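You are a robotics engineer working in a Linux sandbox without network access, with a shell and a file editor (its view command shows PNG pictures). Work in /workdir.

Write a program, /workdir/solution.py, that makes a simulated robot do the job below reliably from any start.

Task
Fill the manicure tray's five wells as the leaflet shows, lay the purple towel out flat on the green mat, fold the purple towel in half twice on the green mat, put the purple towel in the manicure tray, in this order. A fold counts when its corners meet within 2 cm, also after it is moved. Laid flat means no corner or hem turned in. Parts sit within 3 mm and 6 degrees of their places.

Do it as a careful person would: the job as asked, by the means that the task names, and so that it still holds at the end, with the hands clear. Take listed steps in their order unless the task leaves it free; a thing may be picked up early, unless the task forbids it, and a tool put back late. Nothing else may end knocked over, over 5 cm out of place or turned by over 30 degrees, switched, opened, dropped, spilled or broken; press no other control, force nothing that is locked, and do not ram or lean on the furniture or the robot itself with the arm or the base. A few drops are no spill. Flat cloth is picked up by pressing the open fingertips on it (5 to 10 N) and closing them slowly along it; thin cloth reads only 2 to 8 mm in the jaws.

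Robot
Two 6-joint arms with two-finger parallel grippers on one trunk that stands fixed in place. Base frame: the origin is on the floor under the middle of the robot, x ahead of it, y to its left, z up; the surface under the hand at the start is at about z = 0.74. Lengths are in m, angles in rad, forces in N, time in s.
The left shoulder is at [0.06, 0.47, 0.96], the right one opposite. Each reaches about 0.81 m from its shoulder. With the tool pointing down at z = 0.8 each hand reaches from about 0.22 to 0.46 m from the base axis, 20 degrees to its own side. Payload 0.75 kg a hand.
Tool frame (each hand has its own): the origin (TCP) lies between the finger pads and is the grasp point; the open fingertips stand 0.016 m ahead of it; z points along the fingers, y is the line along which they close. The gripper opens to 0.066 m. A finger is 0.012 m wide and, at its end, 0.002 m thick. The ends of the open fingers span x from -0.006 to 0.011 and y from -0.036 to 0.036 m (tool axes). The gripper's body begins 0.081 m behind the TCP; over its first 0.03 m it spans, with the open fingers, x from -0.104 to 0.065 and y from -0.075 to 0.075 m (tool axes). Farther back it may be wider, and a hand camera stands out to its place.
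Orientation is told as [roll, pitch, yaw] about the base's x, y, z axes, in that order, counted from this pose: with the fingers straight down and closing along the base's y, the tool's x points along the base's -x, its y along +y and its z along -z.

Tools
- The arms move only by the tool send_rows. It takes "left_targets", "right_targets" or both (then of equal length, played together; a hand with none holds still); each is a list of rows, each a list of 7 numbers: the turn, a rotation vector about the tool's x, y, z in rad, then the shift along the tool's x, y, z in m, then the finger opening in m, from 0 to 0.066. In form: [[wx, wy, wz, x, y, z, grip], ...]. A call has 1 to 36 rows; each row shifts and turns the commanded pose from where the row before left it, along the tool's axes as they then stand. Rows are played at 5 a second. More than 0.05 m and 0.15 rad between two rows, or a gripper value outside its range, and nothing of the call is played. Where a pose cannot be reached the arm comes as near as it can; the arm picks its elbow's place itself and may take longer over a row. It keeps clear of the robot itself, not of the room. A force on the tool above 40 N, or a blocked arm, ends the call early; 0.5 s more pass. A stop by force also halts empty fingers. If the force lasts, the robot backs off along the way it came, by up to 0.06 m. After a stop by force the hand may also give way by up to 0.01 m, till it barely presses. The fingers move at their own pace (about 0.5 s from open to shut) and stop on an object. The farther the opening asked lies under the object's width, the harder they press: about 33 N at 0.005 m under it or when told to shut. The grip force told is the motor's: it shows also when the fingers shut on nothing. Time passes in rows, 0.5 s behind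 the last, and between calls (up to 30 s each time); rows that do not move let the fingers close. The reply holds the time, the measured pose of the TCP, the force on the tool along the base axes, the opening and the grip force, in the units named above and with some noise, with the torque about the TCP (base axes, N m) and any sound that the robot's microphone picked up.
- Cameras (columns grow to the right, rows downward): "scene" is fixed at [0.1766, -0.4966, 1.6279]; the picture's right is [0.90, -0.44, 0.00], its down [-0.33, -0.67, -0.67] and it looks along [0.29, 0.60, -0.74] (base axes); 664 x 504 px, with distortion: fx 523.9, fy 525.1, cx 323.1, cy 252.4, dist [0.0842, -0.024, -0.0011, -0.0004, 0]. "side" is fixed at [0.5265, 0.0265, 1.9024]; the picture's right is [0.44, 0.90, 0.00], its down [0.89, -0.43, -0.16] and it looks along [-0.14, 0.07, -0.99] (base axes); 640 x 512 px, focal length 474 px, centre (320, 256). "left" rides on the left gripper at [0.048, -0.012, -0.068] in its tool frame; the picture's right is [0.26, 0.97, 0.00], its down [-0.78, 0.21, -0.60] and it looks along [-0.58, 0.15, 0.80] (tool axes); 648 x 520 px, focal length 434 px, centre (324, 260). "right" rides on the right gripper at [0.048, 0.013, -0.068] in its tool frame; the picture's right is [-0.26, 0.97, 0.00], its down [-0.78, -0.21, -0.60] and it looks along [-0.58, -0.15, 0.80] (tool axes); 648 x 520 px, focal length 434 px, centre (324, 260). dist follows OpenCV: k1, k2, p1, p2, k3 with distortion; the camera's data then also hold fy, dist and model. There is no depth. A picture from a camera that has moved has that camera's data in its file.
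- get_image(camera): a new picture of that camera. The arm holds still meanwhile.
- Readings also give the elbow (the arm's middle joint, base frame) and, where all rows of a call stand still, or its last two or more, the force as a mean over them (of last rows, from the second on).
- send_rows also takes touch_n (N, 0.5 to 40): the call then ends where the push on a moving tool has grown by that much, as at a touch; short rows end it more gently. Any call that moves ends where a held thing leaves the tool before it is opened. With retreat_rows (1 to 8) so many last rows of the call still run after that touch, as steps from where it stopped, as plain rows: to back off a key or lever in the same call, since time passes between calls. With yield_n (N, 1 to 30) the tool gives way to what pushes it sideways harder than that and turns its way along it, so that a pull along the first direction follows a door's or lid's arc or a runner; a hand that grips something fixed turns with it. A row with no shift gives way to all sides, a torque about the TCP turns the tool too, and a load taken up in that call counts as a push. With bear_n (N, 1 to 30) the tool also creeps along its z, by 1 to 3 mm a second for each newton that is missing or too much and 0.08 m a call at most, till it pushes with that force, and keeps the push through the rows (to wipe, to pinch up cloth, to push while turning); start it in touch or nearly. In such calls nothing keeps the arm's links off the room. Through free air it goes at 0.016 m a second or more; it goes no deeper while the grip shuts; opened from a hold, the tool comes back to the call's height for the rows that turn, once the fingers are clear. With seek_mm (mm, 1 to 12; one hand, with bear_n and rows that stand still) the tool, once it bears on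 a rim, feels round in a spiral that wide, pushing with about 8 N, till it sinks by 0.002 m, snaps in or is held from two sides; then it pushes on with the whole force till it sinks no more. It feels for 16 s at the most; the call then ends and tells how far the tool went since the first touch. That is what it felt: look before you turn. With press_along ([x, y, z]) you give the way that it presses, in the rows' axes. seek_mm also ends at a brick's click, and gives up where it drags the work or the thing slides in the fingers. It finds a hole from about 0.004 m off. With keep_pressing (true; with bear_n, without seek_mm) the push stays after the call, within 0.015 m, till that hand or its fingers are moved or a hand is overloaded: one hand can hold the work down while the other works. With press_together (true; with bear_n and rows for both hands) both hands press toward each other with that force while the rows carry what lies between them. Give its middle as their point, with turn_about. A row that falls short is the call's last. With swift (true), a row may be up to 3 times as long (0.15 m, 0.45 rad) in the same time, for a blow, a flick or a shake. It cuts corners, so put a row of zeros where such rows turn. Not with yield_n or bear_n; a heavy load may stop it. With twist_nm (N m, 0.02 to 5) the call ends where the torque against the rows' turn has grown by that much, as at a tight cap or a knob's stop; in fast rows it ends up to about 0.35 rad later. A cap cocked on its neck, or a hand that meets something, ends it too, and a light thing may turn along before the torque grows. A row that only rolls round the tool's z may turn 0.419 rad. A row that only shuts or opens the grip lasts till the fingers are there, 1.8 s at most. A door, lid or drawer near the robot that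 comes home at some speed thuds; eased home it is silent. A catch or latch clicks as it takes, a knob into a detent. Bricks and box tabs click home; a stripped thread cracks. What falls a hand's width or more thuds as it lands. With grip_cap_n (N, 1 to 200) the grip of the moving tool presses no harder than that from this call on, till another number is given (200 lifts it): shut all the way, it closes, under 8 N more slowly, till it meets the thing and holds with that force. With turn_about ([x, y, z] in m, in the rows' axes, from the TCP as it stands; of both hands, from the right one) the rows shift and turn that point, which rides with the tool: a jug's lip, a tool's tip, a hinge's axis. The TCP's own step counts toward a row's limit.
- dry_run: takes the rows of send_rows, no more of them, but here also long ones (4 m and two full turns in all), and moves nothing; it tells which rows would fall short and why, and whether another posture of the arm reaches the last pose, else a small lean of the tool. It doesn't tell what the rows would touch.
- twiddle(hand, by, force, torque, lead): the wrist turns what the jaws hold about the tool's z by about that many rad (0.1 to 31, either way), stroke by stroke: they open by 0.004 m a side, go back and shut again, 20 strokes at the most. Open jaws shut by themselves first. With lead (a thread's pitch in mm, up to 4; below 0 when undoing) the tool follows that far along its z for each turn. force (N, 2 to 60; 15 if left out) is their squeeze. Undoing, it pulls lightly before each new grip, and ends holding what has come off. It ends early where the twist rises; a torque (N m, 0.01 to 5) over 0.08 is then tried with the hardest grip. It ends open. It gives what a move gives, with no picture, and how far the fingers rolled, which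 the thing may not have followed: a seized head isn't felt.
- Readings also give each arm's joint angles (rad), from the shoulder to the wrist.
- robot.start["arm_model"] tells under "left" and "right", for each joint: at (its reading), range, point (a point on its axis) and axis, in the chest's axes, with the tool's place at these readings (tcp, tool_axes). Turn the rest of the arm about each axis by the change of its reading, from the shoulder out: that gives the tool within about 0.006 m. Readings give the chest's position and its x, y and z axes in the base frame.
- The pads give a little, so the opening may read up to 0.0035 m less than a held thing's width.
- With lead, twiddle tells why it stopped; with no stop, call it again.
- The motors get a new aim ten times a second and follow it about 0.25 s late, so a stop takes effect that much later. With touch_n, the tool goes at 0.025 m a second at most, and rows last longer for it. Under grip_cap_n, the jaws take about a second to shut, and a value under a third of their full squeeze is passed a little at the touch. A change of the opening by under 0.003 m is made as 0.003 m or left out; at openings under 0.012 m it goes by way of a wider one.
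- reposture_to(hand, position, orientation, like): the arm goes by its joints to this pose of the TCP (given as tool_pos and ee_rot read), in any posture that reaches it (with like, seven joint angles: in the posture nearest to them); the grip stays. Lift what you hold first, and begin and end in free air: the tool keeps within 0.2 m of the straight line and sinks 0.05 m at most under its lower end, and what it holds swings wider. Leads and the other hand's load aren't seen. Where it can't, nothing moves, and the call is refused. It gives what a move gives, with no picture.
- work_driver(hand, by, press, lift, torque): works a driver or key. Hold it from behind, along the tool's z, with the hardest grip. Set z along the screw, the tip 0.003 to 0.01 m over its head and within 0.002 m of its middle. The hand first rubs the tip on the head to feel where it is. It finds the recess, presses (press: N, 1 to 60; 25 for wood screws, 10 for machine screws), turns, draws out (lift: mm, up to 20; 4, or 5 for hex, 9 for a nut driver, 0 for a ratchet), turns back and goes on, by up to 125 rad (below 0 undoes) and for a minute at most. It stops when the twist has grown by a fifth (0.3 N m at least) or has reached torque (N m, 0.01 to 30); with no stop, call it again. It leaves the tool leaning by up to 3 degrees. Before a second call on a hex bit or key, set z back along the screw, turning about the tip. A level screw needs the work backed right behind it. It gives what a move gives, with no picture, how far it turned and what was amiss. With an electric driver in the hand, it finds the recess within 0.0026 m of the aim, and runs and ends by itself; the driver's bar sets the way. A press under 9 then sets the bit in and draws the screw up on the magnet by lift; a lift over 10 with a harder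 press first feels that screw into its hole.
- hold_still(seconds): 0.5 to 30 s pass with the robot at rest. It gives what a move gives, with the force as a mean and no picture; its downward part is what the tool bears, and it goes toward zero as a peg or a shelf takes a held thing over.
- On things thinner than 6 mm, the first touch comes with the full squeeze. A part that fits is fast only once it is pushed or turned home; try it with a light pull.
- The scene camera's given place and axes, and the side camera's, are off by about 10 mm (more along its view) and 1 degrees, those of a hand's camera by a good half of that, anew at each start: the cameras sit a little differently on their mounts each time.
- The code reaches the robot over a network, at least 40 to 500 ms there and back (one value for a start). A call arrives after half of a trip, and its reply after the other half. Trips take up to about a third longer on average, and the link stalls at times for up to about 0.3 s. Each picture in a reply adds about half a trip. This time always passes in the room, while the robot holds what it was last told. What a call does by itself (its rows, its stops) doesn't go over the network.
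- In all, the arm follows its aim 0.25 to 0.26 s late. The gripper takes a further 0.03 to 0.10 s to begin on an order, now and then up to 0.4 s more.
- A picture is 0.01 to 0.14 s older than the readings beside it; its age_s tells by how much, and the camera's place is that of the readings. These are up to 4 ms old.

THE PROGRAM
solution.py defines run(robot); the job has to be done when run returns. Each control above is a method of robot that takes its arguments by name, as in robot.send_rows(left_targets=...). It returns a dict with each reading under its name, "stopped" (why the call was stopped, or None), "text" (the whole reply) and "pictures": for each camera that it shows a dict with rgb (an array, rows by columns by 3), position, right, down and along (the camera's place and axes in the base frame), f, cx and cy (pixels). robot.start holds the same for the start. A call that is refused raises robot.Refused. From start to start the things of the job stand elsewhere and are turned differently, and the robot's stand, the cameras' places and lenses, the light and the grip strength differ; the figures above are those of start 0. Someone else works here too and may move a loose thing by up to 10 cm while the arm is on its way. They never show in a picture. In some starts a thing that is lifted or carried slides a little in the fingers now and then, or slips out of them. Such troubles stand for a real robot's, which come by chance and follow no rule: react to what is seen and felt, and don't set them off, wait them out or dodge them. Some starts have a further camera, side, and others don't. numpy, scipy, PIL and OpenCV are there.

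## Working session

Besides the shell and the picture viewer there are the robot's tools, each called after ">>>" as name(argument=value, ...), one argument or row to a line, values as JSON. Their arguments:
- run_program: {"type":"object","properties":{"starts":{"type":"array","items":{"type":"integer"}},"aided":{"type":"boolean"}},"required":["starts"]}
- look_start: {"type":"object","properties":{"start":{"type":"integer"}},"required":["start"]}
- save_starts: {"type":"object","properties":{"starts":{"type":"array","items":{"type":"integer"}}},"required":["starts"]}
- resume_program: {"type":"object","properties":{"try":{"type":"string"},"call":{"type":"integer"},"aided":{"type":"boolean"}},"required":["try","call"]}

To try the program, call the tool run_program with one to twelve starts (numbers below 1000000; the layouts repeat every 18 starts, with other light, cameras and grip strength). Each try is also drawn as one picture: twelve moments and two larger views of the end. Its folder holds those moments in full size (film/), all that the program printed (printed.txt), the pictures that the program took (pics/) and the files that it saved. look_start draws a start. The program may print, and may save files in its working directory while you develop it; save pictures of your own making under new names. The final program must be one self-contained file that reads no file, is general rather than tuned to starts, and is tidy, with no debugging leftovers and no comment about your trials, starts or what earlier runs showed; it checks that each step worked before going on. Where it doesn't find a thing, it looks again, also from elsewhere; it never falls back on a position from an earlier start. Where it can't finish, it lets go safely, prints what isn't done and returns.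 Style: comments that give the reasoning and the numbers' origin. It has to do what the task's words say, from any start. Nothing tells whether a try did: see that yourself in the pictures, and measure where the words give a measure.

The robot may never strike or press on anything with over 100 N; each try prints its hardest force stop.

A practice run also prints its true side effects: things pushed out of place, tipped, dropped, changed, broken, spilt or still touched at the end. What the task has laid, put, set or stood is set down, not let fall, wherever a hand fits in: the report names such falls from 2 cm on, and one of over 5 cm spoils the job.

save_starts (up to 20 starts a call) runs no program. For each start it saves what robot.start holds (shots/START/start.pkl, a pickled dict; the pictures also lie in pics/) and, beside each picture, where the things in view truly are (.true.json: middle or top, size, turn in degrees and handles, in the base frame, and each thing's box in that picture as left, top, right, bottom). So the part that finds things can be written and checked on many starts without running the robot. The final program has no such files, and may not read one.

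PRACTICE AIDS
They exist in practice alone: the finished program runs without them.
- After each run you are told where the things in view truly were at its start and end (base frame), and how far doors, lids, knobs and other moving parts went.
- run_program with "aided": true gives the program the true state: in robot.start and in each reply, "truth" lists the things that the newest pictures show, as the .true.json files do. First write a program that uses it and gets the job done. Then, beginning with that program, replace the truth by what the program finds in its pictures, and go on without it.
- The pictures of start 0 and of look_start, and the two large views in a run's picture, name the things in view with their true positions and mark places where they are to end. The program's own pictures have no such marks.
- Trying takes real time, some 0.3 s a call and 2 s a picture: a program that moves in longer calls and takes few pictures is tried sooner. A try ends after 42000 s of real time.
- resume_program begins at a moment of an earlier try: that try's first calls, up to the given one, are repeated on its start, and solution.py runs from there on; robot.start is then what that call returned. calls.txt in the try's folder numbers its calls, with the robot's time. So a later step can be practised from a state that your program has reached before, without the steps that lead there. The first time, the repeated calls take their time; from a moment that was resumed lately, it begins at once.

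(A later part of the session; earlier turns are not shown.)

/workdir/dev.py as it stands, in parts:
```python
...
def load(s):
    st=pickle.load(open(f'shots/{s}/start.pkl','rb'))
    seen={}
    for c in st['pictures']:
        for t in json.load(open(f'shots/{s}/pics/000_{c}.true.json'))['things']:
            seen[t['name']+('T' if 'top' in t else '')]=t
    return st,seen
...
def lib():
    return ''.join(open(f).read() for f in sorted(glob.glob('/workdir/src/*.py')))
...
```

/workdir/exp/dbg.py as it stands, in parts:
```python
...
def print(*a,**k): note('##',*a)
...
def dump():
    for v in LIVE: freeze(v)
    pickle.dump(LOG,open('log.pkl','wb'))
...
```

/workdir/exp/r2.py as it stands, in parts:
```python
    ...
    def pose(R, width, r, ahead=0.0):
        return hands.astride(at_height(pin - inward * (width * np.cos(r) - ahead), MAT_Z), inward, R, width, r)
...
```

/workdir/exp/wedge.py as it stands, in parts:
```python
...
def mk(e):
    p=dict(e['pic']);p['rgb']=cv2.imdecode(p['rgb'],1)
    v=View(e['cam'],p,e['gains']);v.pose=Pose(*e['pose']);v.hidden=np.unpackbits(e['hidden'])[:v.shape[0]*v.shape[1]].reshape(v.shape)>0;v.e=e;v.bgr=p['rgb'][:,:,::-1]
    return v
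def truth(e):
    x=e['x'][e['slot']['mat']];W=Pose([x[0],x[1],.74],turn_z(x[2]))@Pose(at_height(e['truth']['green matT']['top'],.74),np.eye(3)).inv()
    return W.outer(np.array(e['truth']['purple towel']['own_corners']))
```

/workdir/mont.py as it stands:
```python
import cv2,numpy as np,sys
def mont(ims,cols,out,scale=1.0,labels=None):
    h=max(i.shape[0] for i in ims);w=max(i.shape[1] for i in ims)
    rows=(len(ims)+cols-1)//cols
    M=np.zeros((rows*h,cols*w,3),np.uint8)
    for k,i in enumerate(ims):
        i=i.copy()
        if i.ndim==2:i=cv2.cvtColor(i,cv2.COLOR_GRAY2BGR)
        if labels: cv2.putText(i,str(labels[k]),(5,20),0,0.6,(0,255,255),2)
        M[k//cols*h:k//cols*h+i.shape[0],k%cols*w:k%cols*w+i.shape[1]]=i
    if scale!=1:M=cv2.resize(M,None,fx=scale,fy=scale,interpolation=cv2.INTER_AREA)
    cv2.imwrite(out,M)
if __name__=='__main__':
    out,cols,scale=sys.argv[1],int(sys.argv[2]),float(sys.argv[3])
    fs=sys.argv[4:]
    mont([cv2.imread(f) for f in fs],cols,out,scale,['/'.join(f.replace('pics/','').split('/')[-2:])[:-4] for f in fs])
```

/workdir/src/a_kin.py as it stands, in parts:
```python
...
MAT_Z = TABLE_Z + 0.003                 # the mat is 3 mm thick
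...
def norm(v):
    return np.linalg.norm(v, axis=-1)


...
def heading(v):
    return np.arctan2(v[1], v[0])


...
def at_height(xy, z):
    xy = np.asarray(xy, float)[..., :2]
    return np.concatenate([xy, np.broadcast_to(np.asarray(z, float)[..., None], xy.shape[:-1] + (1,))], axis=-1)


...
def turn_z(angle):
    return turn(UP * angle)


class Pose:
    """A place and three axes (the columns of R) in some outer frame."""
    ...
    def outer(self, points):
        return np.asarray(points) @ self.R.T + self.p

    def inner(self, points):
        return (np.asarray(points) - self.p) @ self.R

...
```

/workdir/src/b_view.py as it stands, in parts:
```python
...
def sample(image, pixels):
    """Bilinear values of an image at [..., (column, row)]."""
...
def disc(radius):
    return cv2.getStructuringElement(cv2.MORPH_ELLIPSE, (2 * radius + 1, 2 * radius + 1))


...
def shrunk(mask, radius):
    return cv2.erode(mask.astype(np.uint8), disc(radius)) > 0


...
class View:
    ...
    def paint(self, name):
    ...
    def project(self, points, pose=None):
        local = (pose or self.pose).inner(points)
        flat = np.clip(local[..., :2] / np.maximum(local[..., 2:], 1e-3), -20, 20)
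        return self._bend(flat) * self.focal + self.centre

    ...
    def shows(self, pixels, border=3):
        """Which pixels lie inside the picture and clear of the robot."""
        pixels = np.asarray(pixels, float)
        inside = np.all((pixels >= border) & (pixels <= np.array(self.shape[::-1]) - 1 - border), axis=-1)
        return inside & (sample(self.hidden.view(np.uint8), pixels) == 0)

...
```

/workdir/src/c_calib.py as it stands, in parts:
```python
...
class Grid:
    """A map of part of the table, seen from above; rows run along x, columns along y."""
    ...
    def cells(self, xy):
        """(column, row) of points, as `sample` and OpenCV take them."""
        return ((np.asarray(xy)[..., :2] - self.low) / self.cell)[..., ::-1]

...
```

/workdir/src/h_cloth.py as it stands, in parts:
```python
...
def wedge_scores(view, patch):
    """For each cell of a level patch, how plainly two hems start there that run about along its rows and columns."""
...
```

View /workdir/v/m.png

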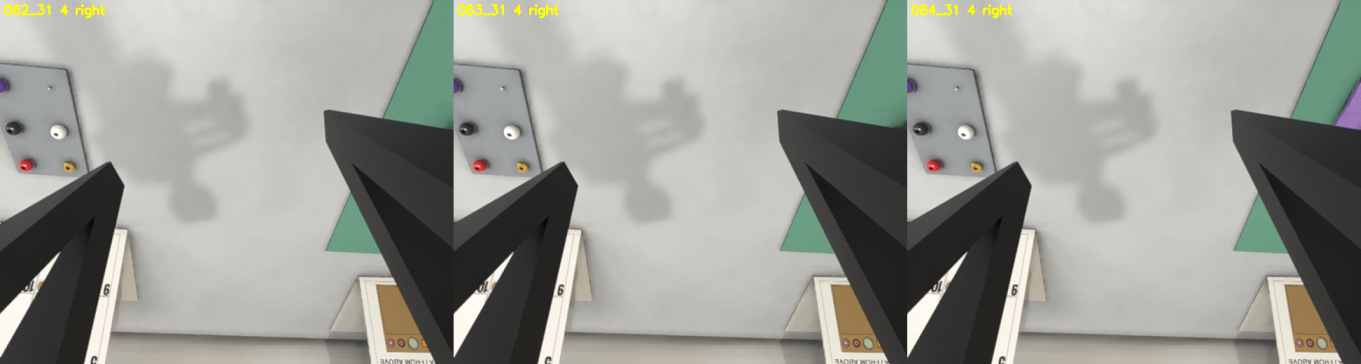

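```bash
cd /workdir && cat src/b_view.py src/d_rig.py
```

```text
# ======================================================================================
# Pictures
# ======================================================================================

# Hue (middle, half width; degrees) and saturation range of each paint after white balance,
# measured in pictures of the things.
PAINTS = {
    "green": (152, 32, 0.19, 0.60),
    "purple": (268, 24, 0.18, 0.80),
    "wood": (35, 14, 0.27, 0.69),
    "orange": (36, 12, 0.62, 1.00),
    "mint": (135, 45, 0.045, 0.16),
    "blue": (209, 14, 0.36, 1.00),
    "red": (355, 11, 0.52, 1.00),
    "pink": (338, 16, 0.19, 0.52),
}


def sample(image, pixels):
    """Bilinear values of an image at [..., (column, row)]."""
    pixels = np.asarray(pixels, float)
    where = [pixels[..., 1].ravel(), pixels[..., 0].ravel()]
    planes = [image] if image.ndim == 2 else np.moveaxis(image, 2, 0)
    values = [ndimage.map_coordinates(plane, where, output=float, order=1, mode="nearest") for plane in planes]
    return np.stack(values, -1).reshape(pixels.shape[:-1] + image.shape[2:])


def disc(radius):
    return cv2.getStructuringElement(cv2.MORPH_ELLIPSE, (2 * radius + 1, 2 * radius + 1))


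def grown(mask, radius):
    return cv2.dilate(mask.astype(np.uint8), disc(radius)) > 0


def shrunk(mask, radius):
    return cv2.erode(mask.astype(np.uint8), disc(radius)) > 0


def blobs(mask, least=1):
    """The connected patches of a mask, largest first."""
    _, labels, stats, _ = cv2.connectedComponentsWithStats(mask.astype(np.uint8))
    areas = stats[1:, cv2.CC_STAT_AREA]
    return [labels == i + 1 for i in np.argsort(-areas)[:16] if areas[i] >= least]


def outlines(mask, smooth=2.0):
    """Each outer contour of a mask as smoothed points with their outward normals."""
    found = []
    for contour in cv2.findContours(mask.astype(np.uint8), cv2.RETR_EXTERNAL, cv2.CHAIN_APPROX_NONE)[0]:
        if len(contour) >= 12:
            points = ndimage.gaussian_filter1d(contour[:, 0].astype(float), smooth, axis=0, mode="wrap")
            found.append((points, left_of(unit(np.roll(points, -1, 0) - np.roll(points, 1, 0)))))
    return found


def white_gains(rgb, guess):
    """Channel gains that make the grey table and walls neutral; `guess` if too little of them shows."""
    pixels = rgb[::4, ::4].reshape(-1, 3).astype(np.float32) + 0.5
    shares = pixels / pixels.mean(1, keepdims=True)
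    # A lamp tints along the red-blue axis only, which rules out the mat and the towel.
    usable = (pixels.min(1) > 70) & (pixels.max(1) < 250) & (np.abs(shares[:, 1] - 1) < 0.06)
    gains = np.array([0.95, 0.99, 1.07], np.float32)
    for spread in (0.22, 0.12):
        grey = usable & (np.ptp(shares * gains, axis=1) < spread)
        if grey.mean() < 0.06:
            return gains if guess is None else guess
        gains = 1 / np.median(shares[grey], axis=0)
    return gains


class View:
    """One picture, its colours, and the best known pose of the camera that took it."""

    def __init__(self, camera, picture, gains=None):
        self.camera = camera
        axes = np.array([picture["right"], picture["down"], picture["along"]], float).T
        self.told = Pose(picture["position"], Rotation.from_matrix(axes).as_matrix())
        self.pose = self.told
        self.f = float(picture["f"])
        self.focal = np.array([self.f, picture.get("fy", self.f)])
        self.centre = np.array([picture["cx"], picture["cy"]]) - 0.5   # indices count pixel middles
        self.dist = np.array(picture.get("dist", np.zeros(5)), float)
        raw = np.asarray(picture["rgb"], np.uint8)
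        self.shape = raw.shape[:2]
        self.gains = white_gains(raw, gains)
        self.rgb = cv2.GaussianBlur(raw.astype(np.float32), (0, 0), 0.7) * (self.gains / 255).astype(np.float32)
        self.hidden = np.zeros(self.shape, bool)   # where the robot itself is in the way
        self.joints = None                         # of the arm that carries the camera
        self.tray = None                           # its frame; it hides the feet of parts in the wells
        self.paints = {}                           # the masks worked out so far
        self.marks = {}                            # rays along the landmarks' outlines

    @property
    def sat(self):
        return cv2.cvtColor(self.rgb, cv2.COLOR_RGB2HSV)[..., 1]

    @property
    def value(self):
        return cv2.cvtColor(self.rgb, cv2.COLOR_RGB2HSV)[..., 2]

    def paint(self, name):
        if name not in self.paints:
            middle, spread, low, high = PAINTS[name]
            hue, sat, value = cv2.split(cv2.cvtColor(self.rgb, cv2.COLOR_RGB2HSV))
            # The hue of nearly black pixels is noise, hence the bound on the chroma.
            self.paints[name] = ((np.abs(np.abs(hue - middle) - 180) > 180 - spread) & (sat > low) & (sat <= high)
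                                 & (sat * value > min(0.045, 0.4 * low)))
            if high < 0.2:   # strong light bleaches a pale paint
                self.paints[name] |= self.rgb[..., 1] > 0.98 * self.gains[1]
        return self.paints[name]

    def pixel_size(self, point):
        return norm(point - self.pose.p) / self.f

    def _bend(self, xy):
        k1, k2, p1, p2, k3 = self.dist
        x, y = xy[..., 0], xy[..., 1]
        r2 = np.minimum(x * x + y * y, 2.0)
        gain = 1 + r2 * (k1 + r2 * (k2 + r2 * k3))
        return np.stack([x * gain + 2 * p1 * x * y + p2 * (r2 + 2 * x * x),
                         y * gain + p1 * (r2 + 2 * y * y) + 2 * p2 * x * y], axis=-1)

    def project(self, points, pose=None):
        local = (pose or self.pose).inner(points)
        flat = np.clip(local[..., :2] / np.maximum(local[..., 2:], 1e-3), -20, 20)
        return self._bend(flat) * self.focal + self.centre

    def rays(self, pixels):
        """Unit rays through pixels, in the camera's own axes."""
        bent = (np.asarray(pixels, float) - self.centre) / self.focal
        flat = bent
        for _ in range(6 if self.dist.any() else 0):
            flat = flat + bent - self._bend(flat)
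        return unit(at_height(flat, 1.0))

    def on_level(self, pixels, z):
        rays = self.rays(pixels) @ self.pose.R.T
        return self.pose.p + rays * (z - self.pose.p[2]) / np.minimum(rays[..., 2:], -1e-3)

    def shows(self, pixels, border=3):
        """Which pixels lie inside the picture and clear of the robot."""
        pixels = np.asarray(pixels, float)
        inside = np.all((pixels >= border) & (pixels <= np.array(self.shape[::-1]) - 1 - border), axis=-1)
        return inside & (sample(self.hidden.view(np.uint8), pixels) == 0)

    def edge_points(self, mask, beyond, most=160):
        """Sub-pixel points of a mask's outline, where the mask `beyond` lies just outside it."""
        found = outlines(mask)
        if not found:
            return np.zeros((0, 2))
        points, normals = (np.vstack(part) for part in zip(*found))
        keep = self.shows(points - 3 * normals) & self.shows(points + 4 * normals)
        for reach in (4, 6):
            keep &= sample(beyond.view(np.uint8), points + reach * normals) > 0.5
        every = int(keep.sum()) // most + 1
        points, normals = points[keep][::every], normals[keep][::every]
        # The edge lies where the tint is half way from inside to outside. Brightness is left
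        # out, since contact shadows darken the ground right beside an edge.
        steps = np.arange(-3.0, 4.01, 0.5)
        colours = sample(self.rgb, points[:, None] + steps[:, None] * normals[:, None])
        tints = colours / (colours.sum(-1, keepdims=True) + 0.02)
        across = (tints[:, 0] - tints[:, -1])[:, None]
        inside = np.clip(((tints - tints[:, -1:]) * across).sum(-1) / ((across ** 2).sum(-1) + 1e-9), 0, 1)
        return points + normals * (steps[0] - 0.25 + 0.5 * inside.sum(1))[:, None]


def box_gap(rays, eye, low, high):
    """Angle by which each ray from `eye` passes outside the outline of a box (all in its axes)."""
    bounds = np.array([low, high]) - eye
    seen = np.array([bounds[0] > 0, bounds[1] < 0])
    planes = []
    for a, b in ((0, 1), (1, 2), (2, 0)):
        for i in (0, 1):
            for j in (0, 1):
                if seen[i, a] != seen[j, b]:   # an outline edge joins a seen and an unseen face
                    plane = np.zeros(3)
                    plane[a], plane[b] = bounds[j, b], -bounds[i, a]
                    planes.append(plane if plane @ (bounds[0] + bounds[1]) < 0 else -plane)
    if not planes:
        return np.full(len(rays), -1.0)
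    return (rays @ unit(planes).T).max(axis=1)


def hull_gap(points, corners):
    """Signed distance of plane points from the convex hull of `corners`; negative inside."""
    ring = corners[cv2.convexHull(corners.astype(np.float32), returnPoints=False)[:, 0]]
    normals = -left_of(unit(np.roll(ring, -1, 0) - ring))
    return (points @ normals.T - (ring * normals).sum(1)).max(axis=-1)


def hull_mask(shape, corners):
    mask = np.zeros(shape, np.uint8)
    cv2.fillConvexPoly(mask, cv2.convexHull(np.round(corners * 8).astype(np.int32)), 1, shift=3)
    return mask > 0


def robust_fit(gaps, guess, spread, scales):
    """Gauss-Newton fit that holds each unknown near its guess and ignores outliers.

    `gaps` maps the unknowns to errors in pixels, `spread` is how far each unknown may be off,
    and `scales` gives, round by round, the error beyond which a point stops counting.
    """
    guess, spread = np.asarray(guess, float), np.asarray(spread, float)
    off = np.zeros(len(guess))
    for scale in scales:
        x = guess + off * spread
        errors = gaps(x)
        slopes = np.array([(gaps(x + step) - errors) / 1e-3 for step in np.diag(spread * 1e-3)])
        weighted = slopes / (1 + (errors / scale) ** 2) ** 2
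        off -= np.linalg.solve(weighted @ slopes.T + np.eye(len(x)), weighted @ errors + off)
    x = guess + off * spread
    return x, gaps(x)


# ======================================================================================
# Moving the arms
# ======================================================================================

OTHER = {"left": "right", "right": "left"}


class Setback(Exception):
    """A step went wrong in a way that a fresh look and a new attempt may mend."""


class Failure(Exception):
    """The job cannot be finished."""


def box_points(low, high, spacing):
    """Points that cover the surface of a box."""
    axes = [np.linspace(a, b, max(2, int(round((b - a) / spacing)) + 1)) for a, b in zip(low, high)]
    points = np.stack(np.meshgrid(*axes), axis=-1).reshape(-1, 3)
    return points[np.any((points == low) | (points == high), axis=1)]


def finger_points():
    points = []
    for z in (0.016, 0.010, 0.003, -0.005, -0.014, -0.024, -0.034, -0.045, -0.057, -0.07):
        x0, x1, y0, y1 = (np.interp(-z, -FINGER[:, 0], FINGER[:, i]) for i in range(1, 5))
        points += [[x, y, z] for x in np.linspace(x0, x1, 2 + int((x1 - x0) / 0.011)) for y in (y0, y1)]
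    return np.array(points)


# The rigid parts of a hand in its tool frame, measured in the other hand's pictures:
# rail, motor and wrist, the bracket on one side, the camera on the other.
HAND_BOXES = (((-0.025, -0.075, -0.105), (0.025, 0.075, -0.081)), ((-0.035, -0.035, -0.235), (0.035, 0.035, -0.105)),
              ((-0.106, -0.028, -0.148), (-0.05, 0.028, -0.103)), ((0.04, -0.025, -0.092), (0.066, 0.025, -0.068)))
HAND_POINTS = np.vstack([box_points(low, high, 0.024) for low, high in HAND_BOXES])
FINGER_POINTS = finger_points()


def jaw_points(width):
    one = FINGER_POINTS + [0, width / 2, 0]
    return np.vstack([one, one * [1, -1, 1]])


def arm_points(side, tool):
    """Points on the hand, without its fingers, and on the forearm's underside and flanks."""
    q = joints_for(side, tool)
    elbow = SHOULDER[side] + turn_z(MIRROR[side] * q[0]) @ turn([0, q[1], 0]) @ UPPER_ARM
    spine = np.linspace(tool.outer([0, 0, -HAND]), elbow, 10)[:7]
    flank = 0.04 * at_height(left_of(outward(side, elbow)), 0.0)
    return np.vstack([tool.outer(HAND_POINTS), spine - 0.035 * UP, spine + flank, spine - flank])


def box_distance(points, low, high):
    beyond = np.maximum(np.asarray(low) - points, points - np.asarray(high))
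    return norm(np.maximum(beyond, 0)) + np.minimum(beyond.max(axis=-1), 0)


class Rig:
    """The robot, driven by true tool poses in the table's frame."""

    def __init__(self, robot):
        self.robot, self.reply = robot, robot.start
        self.cal = Calibration(robot.start)
        self.fixed_cameras = [name for name in robot.start["pictures"] if name not in SHOULDER]
        self.command = {side: read_pose(self.reply, side) for side in SHOULDER}   # rows count from this
        self.aim = dict(self.command)                          # where each tool is meant to be
        self.trim = {side: np.zeros(6) for side in SHOULDER}   # extra command that overcomes friction
        self.grip = {side: OPEN for side in SHOULDER}
        self.adrift = set()                                    # arms whose command is only guessed
        self.gains = {}

    # ---- sensing ----

    def tool(self, side):
        return self.cal.true_tool(side, read_pose(self.reply, side), read_joints(self.reply, side))

    def width(self, side):
        return self.reply[side + "_width"]

    def look(self, camera, picture=None):
        picture = picture or self.robot.get_image(camera=camera)["pictures"][camera]
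        view = View(camera, picture, self.gains.get(camera))
        self.gains[camera] = view.gains
        if camera in SHOULDER:
            view.joints = read_joints(self.reply, camera)
            self.hide_fingers(view, self.width(camera))
        view.pose, view.tray = self.cal.camera_pose(view), self.cal.frame("tray")
        for side in SHOULDER.keys() - {camera}:
            self._hide_arm(view, side)
        return view

    def hide_fingers(self, view, width):
        for sign in (-1, 1):
            for i in range(4):
                corners = view.project(finger_corners(FINGER[i:i + 2], width, sign), self.cal.mount[view.camera])
                view.hidden |= grown(hull_mask(view.shape, corners), 3 if i == 0 else 8)

    def _hide_arm(self, view, side):
        tool = self.tool(side)
        joints = joint_frames(side, read_joints(self.reply, side))[0]
        cube = box_points([-0.045] * 3, [0.045] * 3, 1)
        solids = [tool.outer(box_points(low, high, 1)) for low, high in HAND_BOXES]
        solids += [tool.outer(finger_corners(FINGER, self.width(side), sign)) for sign in (-1, 1)]
        solids += [np.vstack([cube + joints[i], cube + joints[i + 1]]) for i in (1, 2)]
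        mask = np.zeros(view.shape, bool)
        for solid in solids:
            if view.pose.inner(solid)[:, 2].min() > 0.03:
                mask |= hull_mask(view.shape, view.project(solid))
        view.hidden |= grown(mask, 3)

    # ---- moving ----

    def follow(self, paths, step=0.03, grips=None, rest=0, **options):
        """Take one or both tools through their lists of poses, in step with each other.

        `step` is the most metres per row, `grips` the openings to reach evenly on the way,
        and `rest` the number of still rows at the end.
        """
        for side in paths:
            if read_joints(self.reply, side)[2] < 0.2:   # the elbow is bent the wrong way
                self.adrift.add(side)
                self.refresh_command(side)
        lines = {side: [self.command[side]] + [
            within_reach(side, self.cal.reading_for(side, pose).nudged(self.trim[side])) for pose in path]
            for side, path in paths.items()}
        # Rows that each leg needs; a row may turn by 0.15 rad at the most.
        legs = np.max([[max(norm(b.p - a.p) / step, norm(a.twist_to(b)[:3]) / min(0.14, 8 * step), 1e-6)
                        for a, b in zip(line, line[1:])] for line in lines.values()], axis=0)
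        stops = np.r_[0, np.cumsum(legs)]
        count = int(np.ceil(stops[-1]))
        progress = np.interp(np.linspace(0, stops[-1], count + 1), stops, np.arange(len(stops)))
        rows = {}
        for side, line in lines.items():
            poses = [line[int(s)].blend(line[min(int(s) + 1, len(line) - 1)], s % 1) for s in progress]
            poses[1:-1] = [drawn_in(side, pose) for pose in poses[1:-1]]
            openings = np.interp(progress[1:], [0, len(line) - 1], [self.grip[side], {**self.grip, **(grips or {})}[side]])
            moves = [a.inv() @ b for a, b in zip(poses, poses[1:])]
            rows[side] = [[*turn_of(move.R), *move.p, opening] for move, opening in zip(moves, openings)]
            rows[side] += [[0.0] * 6 + [openings[-1]]] * rest
            self.command[side], self.aim[side] = line[-1], paths[side][-1]
        self._play(rows, options)

    def set_jaws(self, openings, **options):
        """Run each named hand's jaws through its list of openings; the arms hold still."""
        self._play({side: [[0.0] * 6 + [opening] for opening in series] for side, series in openings.items()}, options)

    def _play(self, rows, options):
        for first in range(0, len(next(iter(rows.values()))), 36):   # a call takes 36 rows at the most
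            targets = {side + "_targets": np.array(part[first:first + 36], float).tolist() for side, part in rows.items()}
            self.reply = self.robot.send_rows(**targets, **options)
            self.grip.update({side: targets[side + "_targets"][-1][6] for side in rows})
            short = [key for key in self.reply if "out of reach" in key]
            if self.reply["stopped"] or short:
                for side in rows:
                    self.command[side], self.aim[side] = read_pose(self.reply, side), self.tool(side)
                    self.trim[side][:] = 0
                    self.adrift.add(side)
                if self.reply["stopped"]:
                    raise Setback(f"the move was stopped: {self.reply['stopped']}")

    def move(self, side, pose, step=0.03, **options):
        self.follow({side: [pose]}, step, **options)

    def refresh_command(self, side):
        """After a stop, make the commanded pose known again by naming it outright."""
        if side in self.adrift:
            self.adrift.discard(side)
            pose = within_reach(side, self.command[side])
            try:
                self.reply = self.robot.reposture_to(
                    hand=side, position=pose.p.tolist(), like=np.insert(joints_for(side, pose), 2, 0.0).tolist(),
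                    orientation=Rotation.from_matrix(pose.R @ DOWN_POSE).as_euler("xyz").tolist())
                self.command[side] = pose
            except self.robot.Refused:
                pass   # the guess is good to a centimetre, which the trim makes up for

    def miss(self, side):
        """The twist from where the tool is to where it is meant to be."""
        return self.tool(side).twist_to(self.aim[side])

    def retrim(self, side, gain=0.85):
        """Lean the command against the soft joints' lag, for the moves that follow."""
        limit = np.r_[[0.06] * 3, [0.025] * 3]
        self.trim[side] = np.clip(self.trim[side] + gain * self.miss(side), -limit, limit)

    def creep(self, goals, shares, step=0.02):
        """Go straight to the goals in stages, and trim after each.

        Friction holds a joint back by the same amount as long as it keeps its direction,
        so what one stage measures is right for the next.
        """
        starts = dict(self.aim)
        for share in shares:
            self.follow({side: [starts[side].blend(goal, share)] for side, goal in goals.items()}, step)
            for side in goals:
                self.retrim(side)
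```

```bash
cd /workdir && cat zoom.py; python3 zoom.py 3 70 065_34 259:1 260:1 261:1 065_32 183:1 184:1 185:1 065_7 184:1 185:1 186:1 2>&1 | tail -3
```

```text
"""zoom.py cols halfsize_m run idx:corner ... : crops round true corners"""
import sys,os
from dev import *
G={};exec(lib(),G);globals().update({k:v for k,v in G.items() if k[:2]!='__'})
ims=[];lab=[];H=float(sys.argv[2]);S=int(os.environ.get('S',400))
for a in sys.argv[3:]:
    if '_' in a: V=views_of(a.replace('_','_start'),G);r=a;continue
    i,k=map(int,a.split(':'));v=V[i];C=np.array(v.e['truth']['purple towel']['own_corners'])
    c=v.project(C[k:k+1])[0];h=H/v.pixel_size(C[k]);s=S/2/h
    M=np.array([[s,0,S/2-s*c[0]],[0,s,S/2-s*c[1]]]);im=cv2.warpAffine(v.bgr,M,(S,S),flags=cv2.INTER_CUBIC)
    im=(255*(im/255.)**.75).astype(np.uint8)
    for j,q in enumerate(v.project(C)*s+M[:,2]): dots(im,q,(0,255,0),2)
    for pts,col in v.e.get('pts',[]):
        if len(pts)<10: dots(im,v.project(np.array(pts))*s+M[:,2],col,2)
    ims.append(im);lab.append(f'{r} {i}')
mont(ims,int(sys.argv[1]),'v/m.png',1,lab)
```

View /workdir/v/m.png

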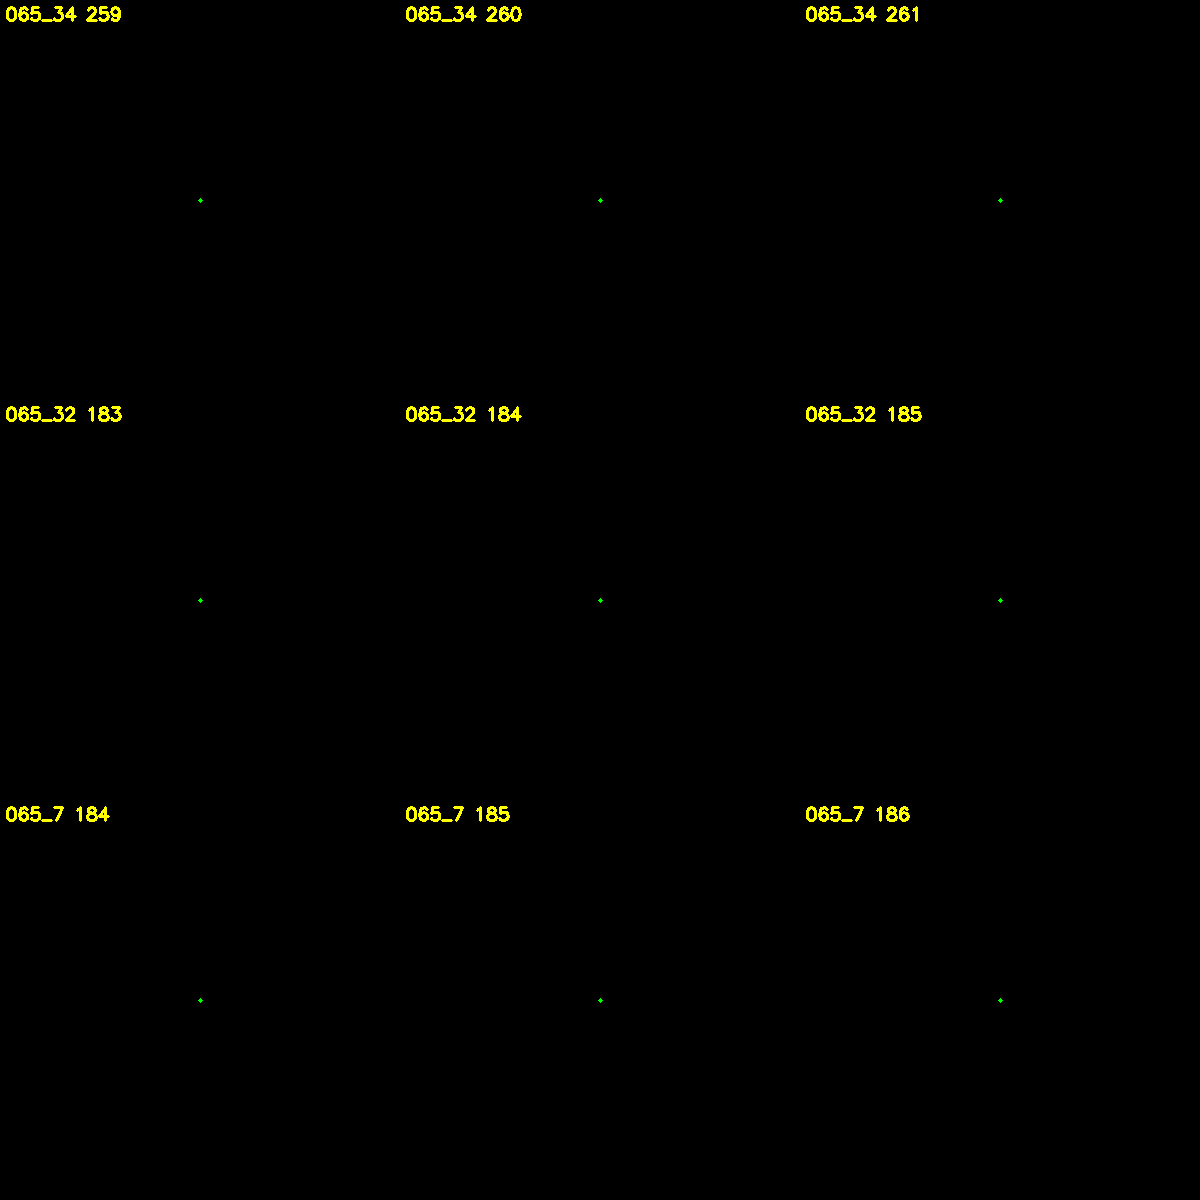

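```bash
cd /workdir && python3 zoom.py 3 .035 065_34 259:1 260:1 261:1 065_32 183:1 184:1 185:1 065_7 184:1 185:1 186:1 2>&1 | tail -3
```

```text
(no output)
```

View /workdir/v/m.png

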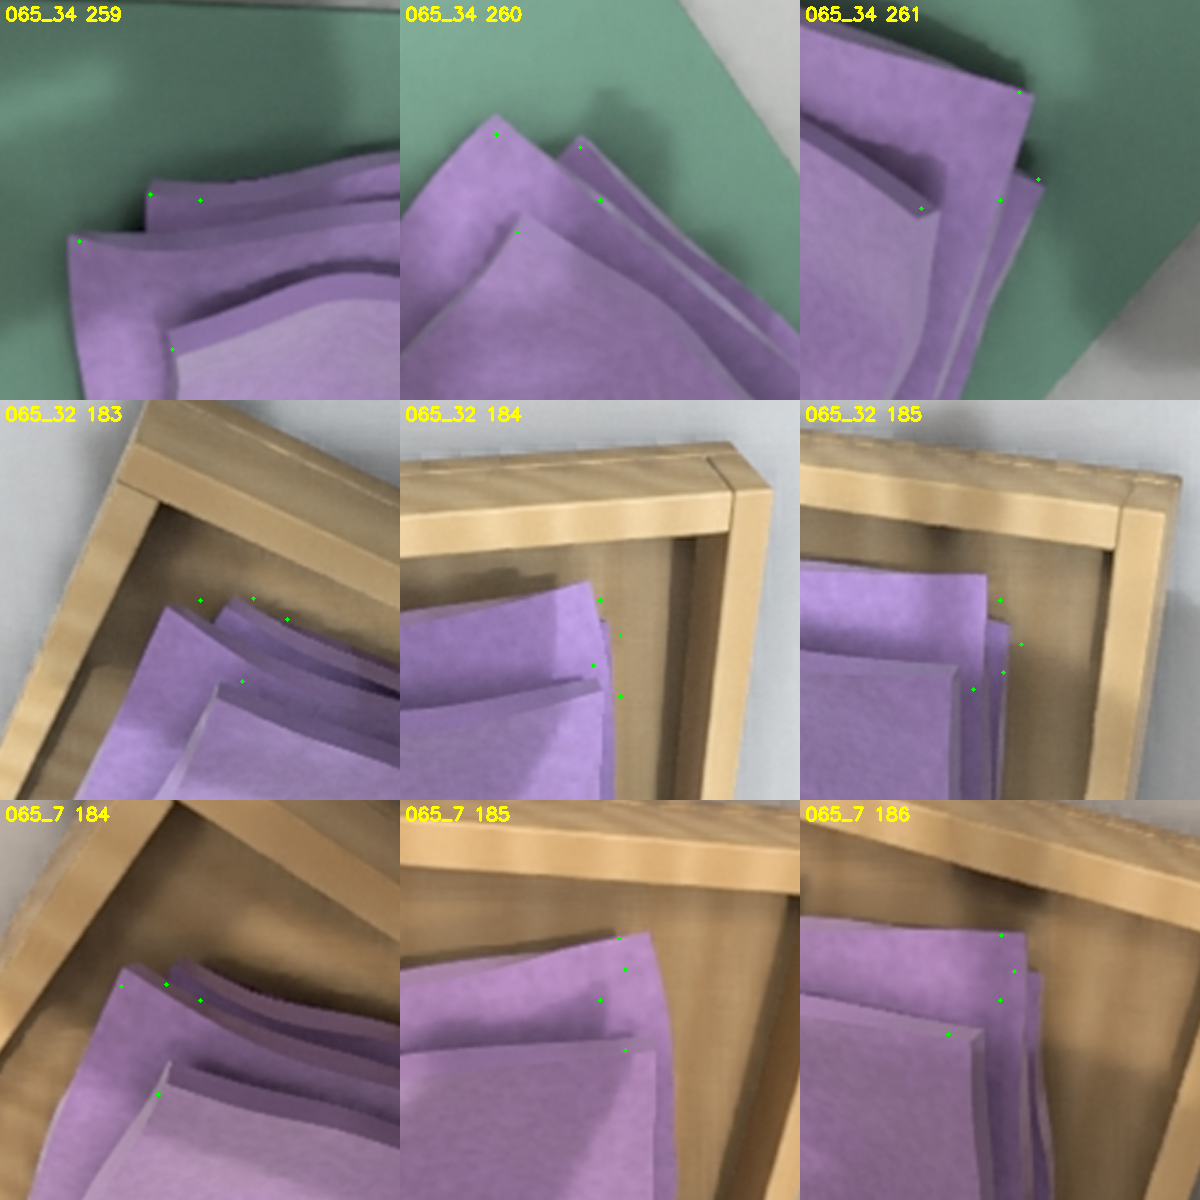

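```bash
cd /workdir && cat exp/wedge.py; echo ------; cat exp/w4.py; echo -----; cat dev.py | head -50
```

```text
from dev import *
G={};exec(lib(),G);globals().update({k:v for k,v in G.items() if k[:2]!='__'})
import sys
np.set_printoptions(precision=1,suppress=True,linewidth=200)
if not os.path.exists('insp.pkl') or os.environ.get('NEW'):
    D=[]
    for run in sorted(os.listdir('runs')):
        if run<'043' or not os.path.exists(f'runs/{run}/log.pkl'): continue
        L=pickle.load(open(f'runs/{run}/log.pkl','rb'));gr={}
        for i,e in enumerate(L):
            if 'insp' in e and e['truth']: e['i']=i;gr.setdefault(tuple(e['insp'][0][0]),[]).append(e)
        D+=[(run,g) for g in gr.values()]
    pickle.dump(D,open('insp.pkl','wb'))
D=pickle.load(open('insp.pkl','rb'))
def mk(e):
    p=dict(e['pic']);p['rgb']=cv2.imdecode(p['rgb'],1)
    v=View(e['cam'],p,e['gains']);v.pose=Pose(*e['pose']);v.hidden=np.unpackbits(e['hidden'])[:v.shape[0]*v.shape[1]].reshape(v.shape)>0;v.e=e;v.bgr=p['rgb'][:,:,::-1]
    return v
def truth(e):
    x=e['x'][e['slot']['mat']];W=Pose([x[0],x[1],.74],turn_z(x[2]))@Pose(at_height(e['truth']['green matT']['top'],.74),np.eye(3)).inv()
    return W.outer(np.array(e['truth']['purple towel']['own_corners']))
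------
import pickle,os,numpy as np
from scipy.spatial.distance import cdist
np.set_printoptions(precision=2,suppress=True,linewidth=200)
R=pickle.load(open('w2.pkl','rb'));T=[[],[],[],[]];F=[];E=[];FL=[]
for n,run,z,c,C,out in R:
    if z<.756 or n in(9,14,24,29,39) or cdist(C[:,:2],C[:,:2]).max()>.045: continue
    O=np.array([o[0] for o in out]);s=np.array([o[1] for o in out])
    # common offset
    best=max(((O[i]-C[j]) for i in range(3) for j in range(4) if np.linalg.norm(O[i]-C[j])<.011),key=lambda d:(s*np.exp(-(cdist(O-d,C).min(1)/.004)**2)).sum(),default=np.zeros(3))
    d=cdist(O-best,C)
    for j in range(4):
        k=np.flatnonzero(d[:,j]<.0055);T[j].append(s[k[0]] if len(k) else 0)
        if len(k) and d[k[0],j]>0 and s[k[0]]>.25: E.append((O[k[0]]-best-C[j])*1000)
    far=cdist((O-best)[:,:2],C[:,:2]).min(1)>.006;F.append(s[far].max() if far.any() else 0);FL.append(n)
for j in range(4): print('layer',j,np.percentile(T[j],[5,15,25,50,75]))
print('false',np.percentile(F,[50,75,90,95,100]),[FL[i] for i in np.argsort(F)[-5:]],'err',np.mean(E,0),np.std(E,0))
print('weak top',[FL[i] for i in np.argsort(np.minimum(T[3],T[2]))[:6]])
for TH in (.25,.35,.45):
    e=[]
    for n,run,z,c,C,out in R:
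        O=np.array([o[0] for o in out if o[1]>TH]).reshape(-1,3);sp=lambda X:cdist(X[:,:2],X[:,:2]).max()*1000 if len(X) else 0
        if n in FL: e.append(sp(O)-sp(C))
    print(TH,np.percentile(e,[0,5,15,50,85,95,100]).round(1))
-----
import json,pickle,cv2,numpy as np
from mont import mont
def load(s):
    st=pickle.load(open(f'shots/{s}/start.pkl','rb'))
    seen={}
    for c in st['pictures']:
        for t in json.load(open(f'shots/{s}/pics/000_{c}.true.json'))['things']:
            seen[t['name']+('T' if 'top' in t else '')]=t
    return st,seen
def loadpic(path):
    p=json.load(open(path[:-4]+'.json')); p={k:(np.array(v) if isinstance(v,list) else v) for k,v in p.items()}
    p['rgb']=cv2.imread(path)[:,:,::-1].copy(); return p
def proj(p,P):
    R=np.array([p['right'],p['down'],p['along']]); X=(np.array(P)-p['position'])@R.T
    x=X[:,:2]/X[:,2:]
    if 'dist' in p:
        k1,k2,p1,p2,k3=p['dist']; r2=(x**2).sum(1,keepdims=True)
        x=x*(1+k1*r2+k2*r2**2)
    return x*[p['f'],p.get('fy',p['f'])]+[p['cx'],p['cy']],X[:,2]
def rect(c,size,yaw,z,n=40):
    a=np.radians(yaw);R=np.array([[np.cos(a),-np.sin(a)],[np.sin(a),np.cos(a)]])
    C=np.array([[1,1],[1,-1],[-1,-1],[-1,1],[1,1]])*np.array(size[:2])/2@R.T+c[:2]
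    P=np.vstack([np.linspace(C[i],C[i+1],n) for i in range(4)])
    return np.c_[P,np.full(len(P),z)]
import glob,os
def lib():
    return ''.join(open(f).read() for f in sorted(glob.glob('/workdir/src/*.py')))
def views_of(run,G):
    L=pickle.load(open(f'/workdir/runs/{run}/log.pkl','rb'))
    class A:
        log=L
        def __len__(s):return len(L)
        def __getitem__(s,i):
            e=L[i];p=dict(e['pic']);p['rgb']=cv2.imdecode(p['rgb'],1)
            v=G['View'](e['cam'],p,e['gains']);v.pose=G['Pose'](*e['pose']);v.hidden=np.unpackbits(e['hidden'])[:v.shape[0]*v.shape[1]].reshape(v.shape)>0
            v.joints=e["joints"];x=e["x"][e["slot"]["tray"]];v.tray=G["Pose"]([x[0],x[1],.74],G["turn_z"](x[2]));v.e=e;v.bgr=p['rgb'][:,:,::-1].copy();v.idx=i;return v
    return A()
def dots(im,P,c=(0,0,255),r=1):
    for q in np.reshape(P,(-1,2)): cv2.circle(im,tuple(np.clip(np.round(q),-1e4,1e4).astype(int).tolist()),r,c,-1)
    return im
```

```bash
cd /workdir && cat > exp/w5.py <<'EOF'
# cache wedge maps and masks
if not os.path.exists('w5.pkl') or os.environ.get('NEW'):
    K=[]
    grid = Grid((-0.04, -0.04), (0.07, 0.07), 0.0005)
    for n,(run,g) in enumerate(D):
        (c,w),z=g[0]['insp'][0],g[0]['insp'][1]
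        C=truth(g[-1])
        if z<.756 or n in(9,14,24,29,39) or len(g)!=3: continue
        fr=Pose(at_height(c,z),turn_z(heading(w)-.85));V=[mk(e) for e in g];P=fr.outer(at_height(grid.xy,0.))
        K.append((n,run,g[0]['i'],z,fr.inner(C),[fr.inner(v.pose.p) for v in V],[wedge_scores(v,P) for v in V],[sample(v.paint('purple').view(np.uint8),v.project(P)).astype(np.float32) for v in V],[v.shows(v.project(P)) for v in V],[(sample(v.rgb,v.project(P))*255).clip(0,255).astype(np.uint8) for v in V]))
    pickle.dump(K,open('w5.pkl','wb'))
K=pickle.load(open('w5.pkl','rb'));print(len(K))
EOF
cat exp/wedge.py exp/w5.py | NEW=1 python3 -
cat > exp/w6.py <<'EOF'
from dev import *
G={};exec(lib(),G);globals().update({k:v for k,v in G.items() if k[:2]!='__'})
np.set_printoptions(precision=1,suppress=True,linewidth=200)
K=pickle.load(open('w5.pkl','rb'));grid = Grid((-0.04, -0.04), (0.07, 0.07), 0.0005)
def tips(m,sh,R,k,b):
    m=ndimage.binary_fill_holes(ndimage.gaussian_filter(m,1.)>.5)
    share=cv2.filter2D(m.astype(np.float32),-1,disc(R)/disc(R).sum())
    return ndimage.maximum_filter((k*(b-share)).clip(0)*(m&shrunk(sh,R+2)&(share>.15)),3)
def find(item,R=6,k=4,b=.48,hide=1,TH=.23,ray=.0025,f=.75):
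    n,run,i,z,C,eyes,W,M,S,_=item
    heights = np.arange(MAT_Z + 0.001 - z, 0.022, 0.0015)
    places = np.vstack([at_height(grid.xy[4:-30:2, 4:-30:2].reshape(-1, 2), z) for z in heights])
    sc=np.array([sample(ndimage.gaussian_filter(np.maximum(w,tips(m,s,R,k,b)),1.),grid.cells(eye + (places - eye) * eye[2] / (eye[2] - places[:, 2:]))) for eye,w,m,s in zip(eyes,W,M,S)])
    keep=[0.4, 0.6] @ np.sort(sc, axis=0)[:2]>TH;places,sc=places[keep],sc[:,keep];found=[]
    while len(places):
        j=[0.4, 0.6] @ np.sort(sc, axis=0)[:2]
        if j.max()<TH: break
        c=places[j.argmax()];found.append(np.r_[c,j.max()/10]);off=places-c
        for eye,s in zip(eyes,sc):
            at=(off-(c-eye)*off[:,2:]/(c-eye)[2])[:,:2]
            if hide<2: sc[:,norm(at)<ray]*=f
            else: s[norm(at)<ray]*=f
            if hide: s[(at.min(1)>-.001)&(off[:,2]<-.006)]=0
        sc[:,norm(off*[1,1,.8])<.005]=0
    return np.reshape(found,(-1,4))
def meas(F):
    if len(F)<2: return 99
    return pdist(np.vstack([F[:,:2],F[F[:,2].argmin(),:2]+VIRT])).max()*1000
VIRT=np.array([.0042,.0056])
def test(show=0,**k):
    E=[]
    for it in K:
        t=pdist(it[4][:,:2]).max()*1000
        if t>45: continue
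        F=find(it,**k);m=meas(F);E.append((t,m,len(F)))
        if show and abs(t-m)>show: print(*it[:3],'true %.0f meas %.0f'%(t,m),'|',*[','.join('%d'%round(x*1000) for x in c) for c in it[4][np.argsort(it[4][:,2])]],'|',*[','.join('%d'%round(x*1000) for x in c) for c in F])
    t,m,n=np.array(E).T
    print(k,len(t),np.percentile(m-t,[0,5,15,50,85,95,100]),'FA',((m<18.5)&(t>20)).sum(),'FR',((m>18.5)&(t<18.5)).sum(),'of',(t<18.5).sum(),'n',np.bincount(n.astype(int)))
exec(os.environ['X'])
EOF
X="test(k=0,hide=0);test(k=0);test();test(k=6);test(R=5,k=5);test(hide=2,f=.3);test(hide=2,f=.3,k=6);test(3,k=5)" python3 - < exp/w6.py
```

```text
82
{'k': 0, 'hide': 0} 67 [-10.   -6.9  -2.    0.4   3.2   5.2  47.2] FA 1 FR 3 of 25 n [ 0  0  8 19 20 14  4  2]
{'k': 0} 67 [-10.   -6.9  -2.    0.3   2.8   4.8  47.2] FA 1 FR 3 of 25 n [ 0  0  8 21 20 12  4  2]
{} 67 [-7.4 -6.  -3.1  0.1  3.2  5.  47.2] FA 1 FR 5 of 25 n [ 0  0  6 19 21 13  5  3]
{'k': 6} 67 [-7.4 -4.1 -1.2  0.4  4.3  6.  47.1] FA 1 FR 5 of 25 n [ 0  0  2 19 21 14  7  4]
{'R': 5, 'k': 5} 67 [-7.4 -6.6 -2.4  0.2  3.2  5.  47.2] FA 1 FR 5 of 25 n [ 0  0  3 22 20 14  5  3]
{'hide': 2, 'f': 0.3} 67 [-7.4 -6.  -3.1  0.   2.8  5.  47.2] FA 1 FR 3 of 25 n [ 0  0  7 27 18 11  2  2]
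{'hide': 2, 'f': 0.3, 'k': 6} 67 [-7.4 -4.1 -1.2  0.2  3.2  5.5 47.1] FA 1 FR 3 of 25 n [ 0  0  3 30 19 11  3  1]
3 043_start18 145 true 19 meas 24 | 7,2,-15 -3,3,-8 4,-4,0 15,9,7 | -3,2,-11,68 15,8,4,54 4,-5,-1,50 20,10,-1,27 0,6,-17,23
18 043_start24 153 true 17 meas 13 | -2,13,-15 -2,8,-10 10,1,-5 7,12,7 | -1,7,-11,61 10,1,-7,56 8,12,2,50 6,11,11,30 4,10,5,23
19 043_start24 160 true 19 meas 13 | -2,17,-14 0,6,-13 8,1,-3 8,8,8 | 1,6,-13,59 7,-1,-3,54 9,8,10,33 8,9,2,30 -1,4,-7,25
44 043_start33 156 true 11 meas 8 | 5,6,-14 0,3,-9 2,0,1 5,11,8 | 0,1,-6,65 4,8,10,32
49 044_start27 11 true 28 meas 31 | 6,1,-15 0,7,-12 16,3,-1 21,25,6 | -1,6,-11,76 7,2,-16,51 21,26,7,49 17,2,-2,38 22,27,1,27 1,9,-17,23
56 054_start20 154 true 37 meas 84 | -24,24,-15 -28,27,-7 -3,0,-4 -7,34,9 | -2,1,-8,69 -24,24,-17,51 -29,28,-11,47 -7,34,5,45 -3,0,-2,32 55,25,-5,28 -7,30,16,24
61 054_start20 219 true 18 meas 22 | 4,15,-15 -4,16,-10 7,1,2 6,18,7 | -3,17,-14,56 7,1,-1,54 6,18,4,48 6,22,-1,25 -4,15,-8,23
67 054_start23 161 true 27 meas 20 | 19,23,-15 0,12,-15 10,-2,-8 2,14,8 | 10,-2,-11,73 0,11,-16,64 9,-3,-5,35 2,14,4,27
68 054_start23 167 true 27 meas 20 | 24,20,-14 3,12,-14 12,-2,-5 -2,13,6 | 11,-2,-7,65 3,11,-13,58 -2,13,4,37
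74 054_start26 179 true 25 meas 30 | -1,24,-10 2,19,-5 8,1,0 5,13,8 | 8,1,-4,70 2,20,-11,45 -1,25,-14,39 4,12,11,30
75 054_start26 184 true 25 meas 31 | 2,24,-13 2,15,-7 6,0,3 6,13,8 | 6,-1,-1,66 3,14,-9,39 5,11,7,39 4,24,-16,23
79 054_start26 240 true 25 meas 28 | 8,14,-15 21,2,-13 -1,13,-8 13,9,7 | 21,0,-13,68 -2,13,-11,64 13,8,10,42
89 054_start30 195 true 34 meas 37 | 1,11,-13 2,5,0 28,-7,6 10,17,6 | 10,18,4,61 29,-7,2,53 7,20,-6,48 1,5,-4,46 28,-6,8,31 8,15,10,28 3,6,2,27
99 054_start31 223 true 37 meas 34 | -1,13,-14 -1,9,-9 31,-7,1 10,15,4 | -1,7,-6,69 30,-7,-1,45 10,13,8,34
114 065_start14 144 true 16 meas 21 | 6,17,-15 1,12,-11 15,3,-5 6,17,6 | 1,10,-10,72 15,2,-4,69 6,16,9,47 9,-5,18,25 -5,-2,21,24
115 065_start17 150 true 15 meas 20 | 9,8,-14 3,6,-8 -1,2,4 2,17,6 | -2,5,-3,58 2,19,6,52 -2,1,3,30 3,20,0,27
120 065_start32 173 true 12 meas 17 | 0,10,-14 -4,10,-9 5,1,-5 7,13,10 | -4,10,-10,68 4,-1,-6,58 6,13,11,42 7,15,5,27
121 065_start32 183 true 16 meas 9 | 3,16,-15 0,8,-11 4,0,-10 4,10,5 | 4,-1,-10,65 3,8,9,30
123 065_start34 194 true 22 meas 28 | 1,19,-11 -3,21,-5 3,0,-4 9,17,12 | 3,0,-6,69 10,17,8,51 -4,21,-7,46 2,-1,0,34
125 065_start34 254 true 24 meas 28 | 2,12,-14 -3,11,-7 2,4,0 12,25,18 | 2,4,-3,68 -2,12,-10,54 17,26,-1,38 12,25,15,30 2,13,-16,26 1,3,3,26
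126 065_start34 259 true 21 meas 15 | 2,24,-14 5,3,-13 -3,15,-11 10,12,12 | 4,2,-12,68 -2,16,-10,36 9,12,11,32
127 065_start34 269 true 24 meas 20 | -2,24,-15 0,14,-13 7,1,-12 6,12,8 | 7,0,-11,70 0,14,-13,50 5,12,6,27 16,18,-11,25
{'k': 5} 67 [-7.4 -6.3 -1.9  0.4  3.7  5.3 47.2] FA 1 FR 5 of 25 n [ 0  0  3 20 18 18  4  4]
```

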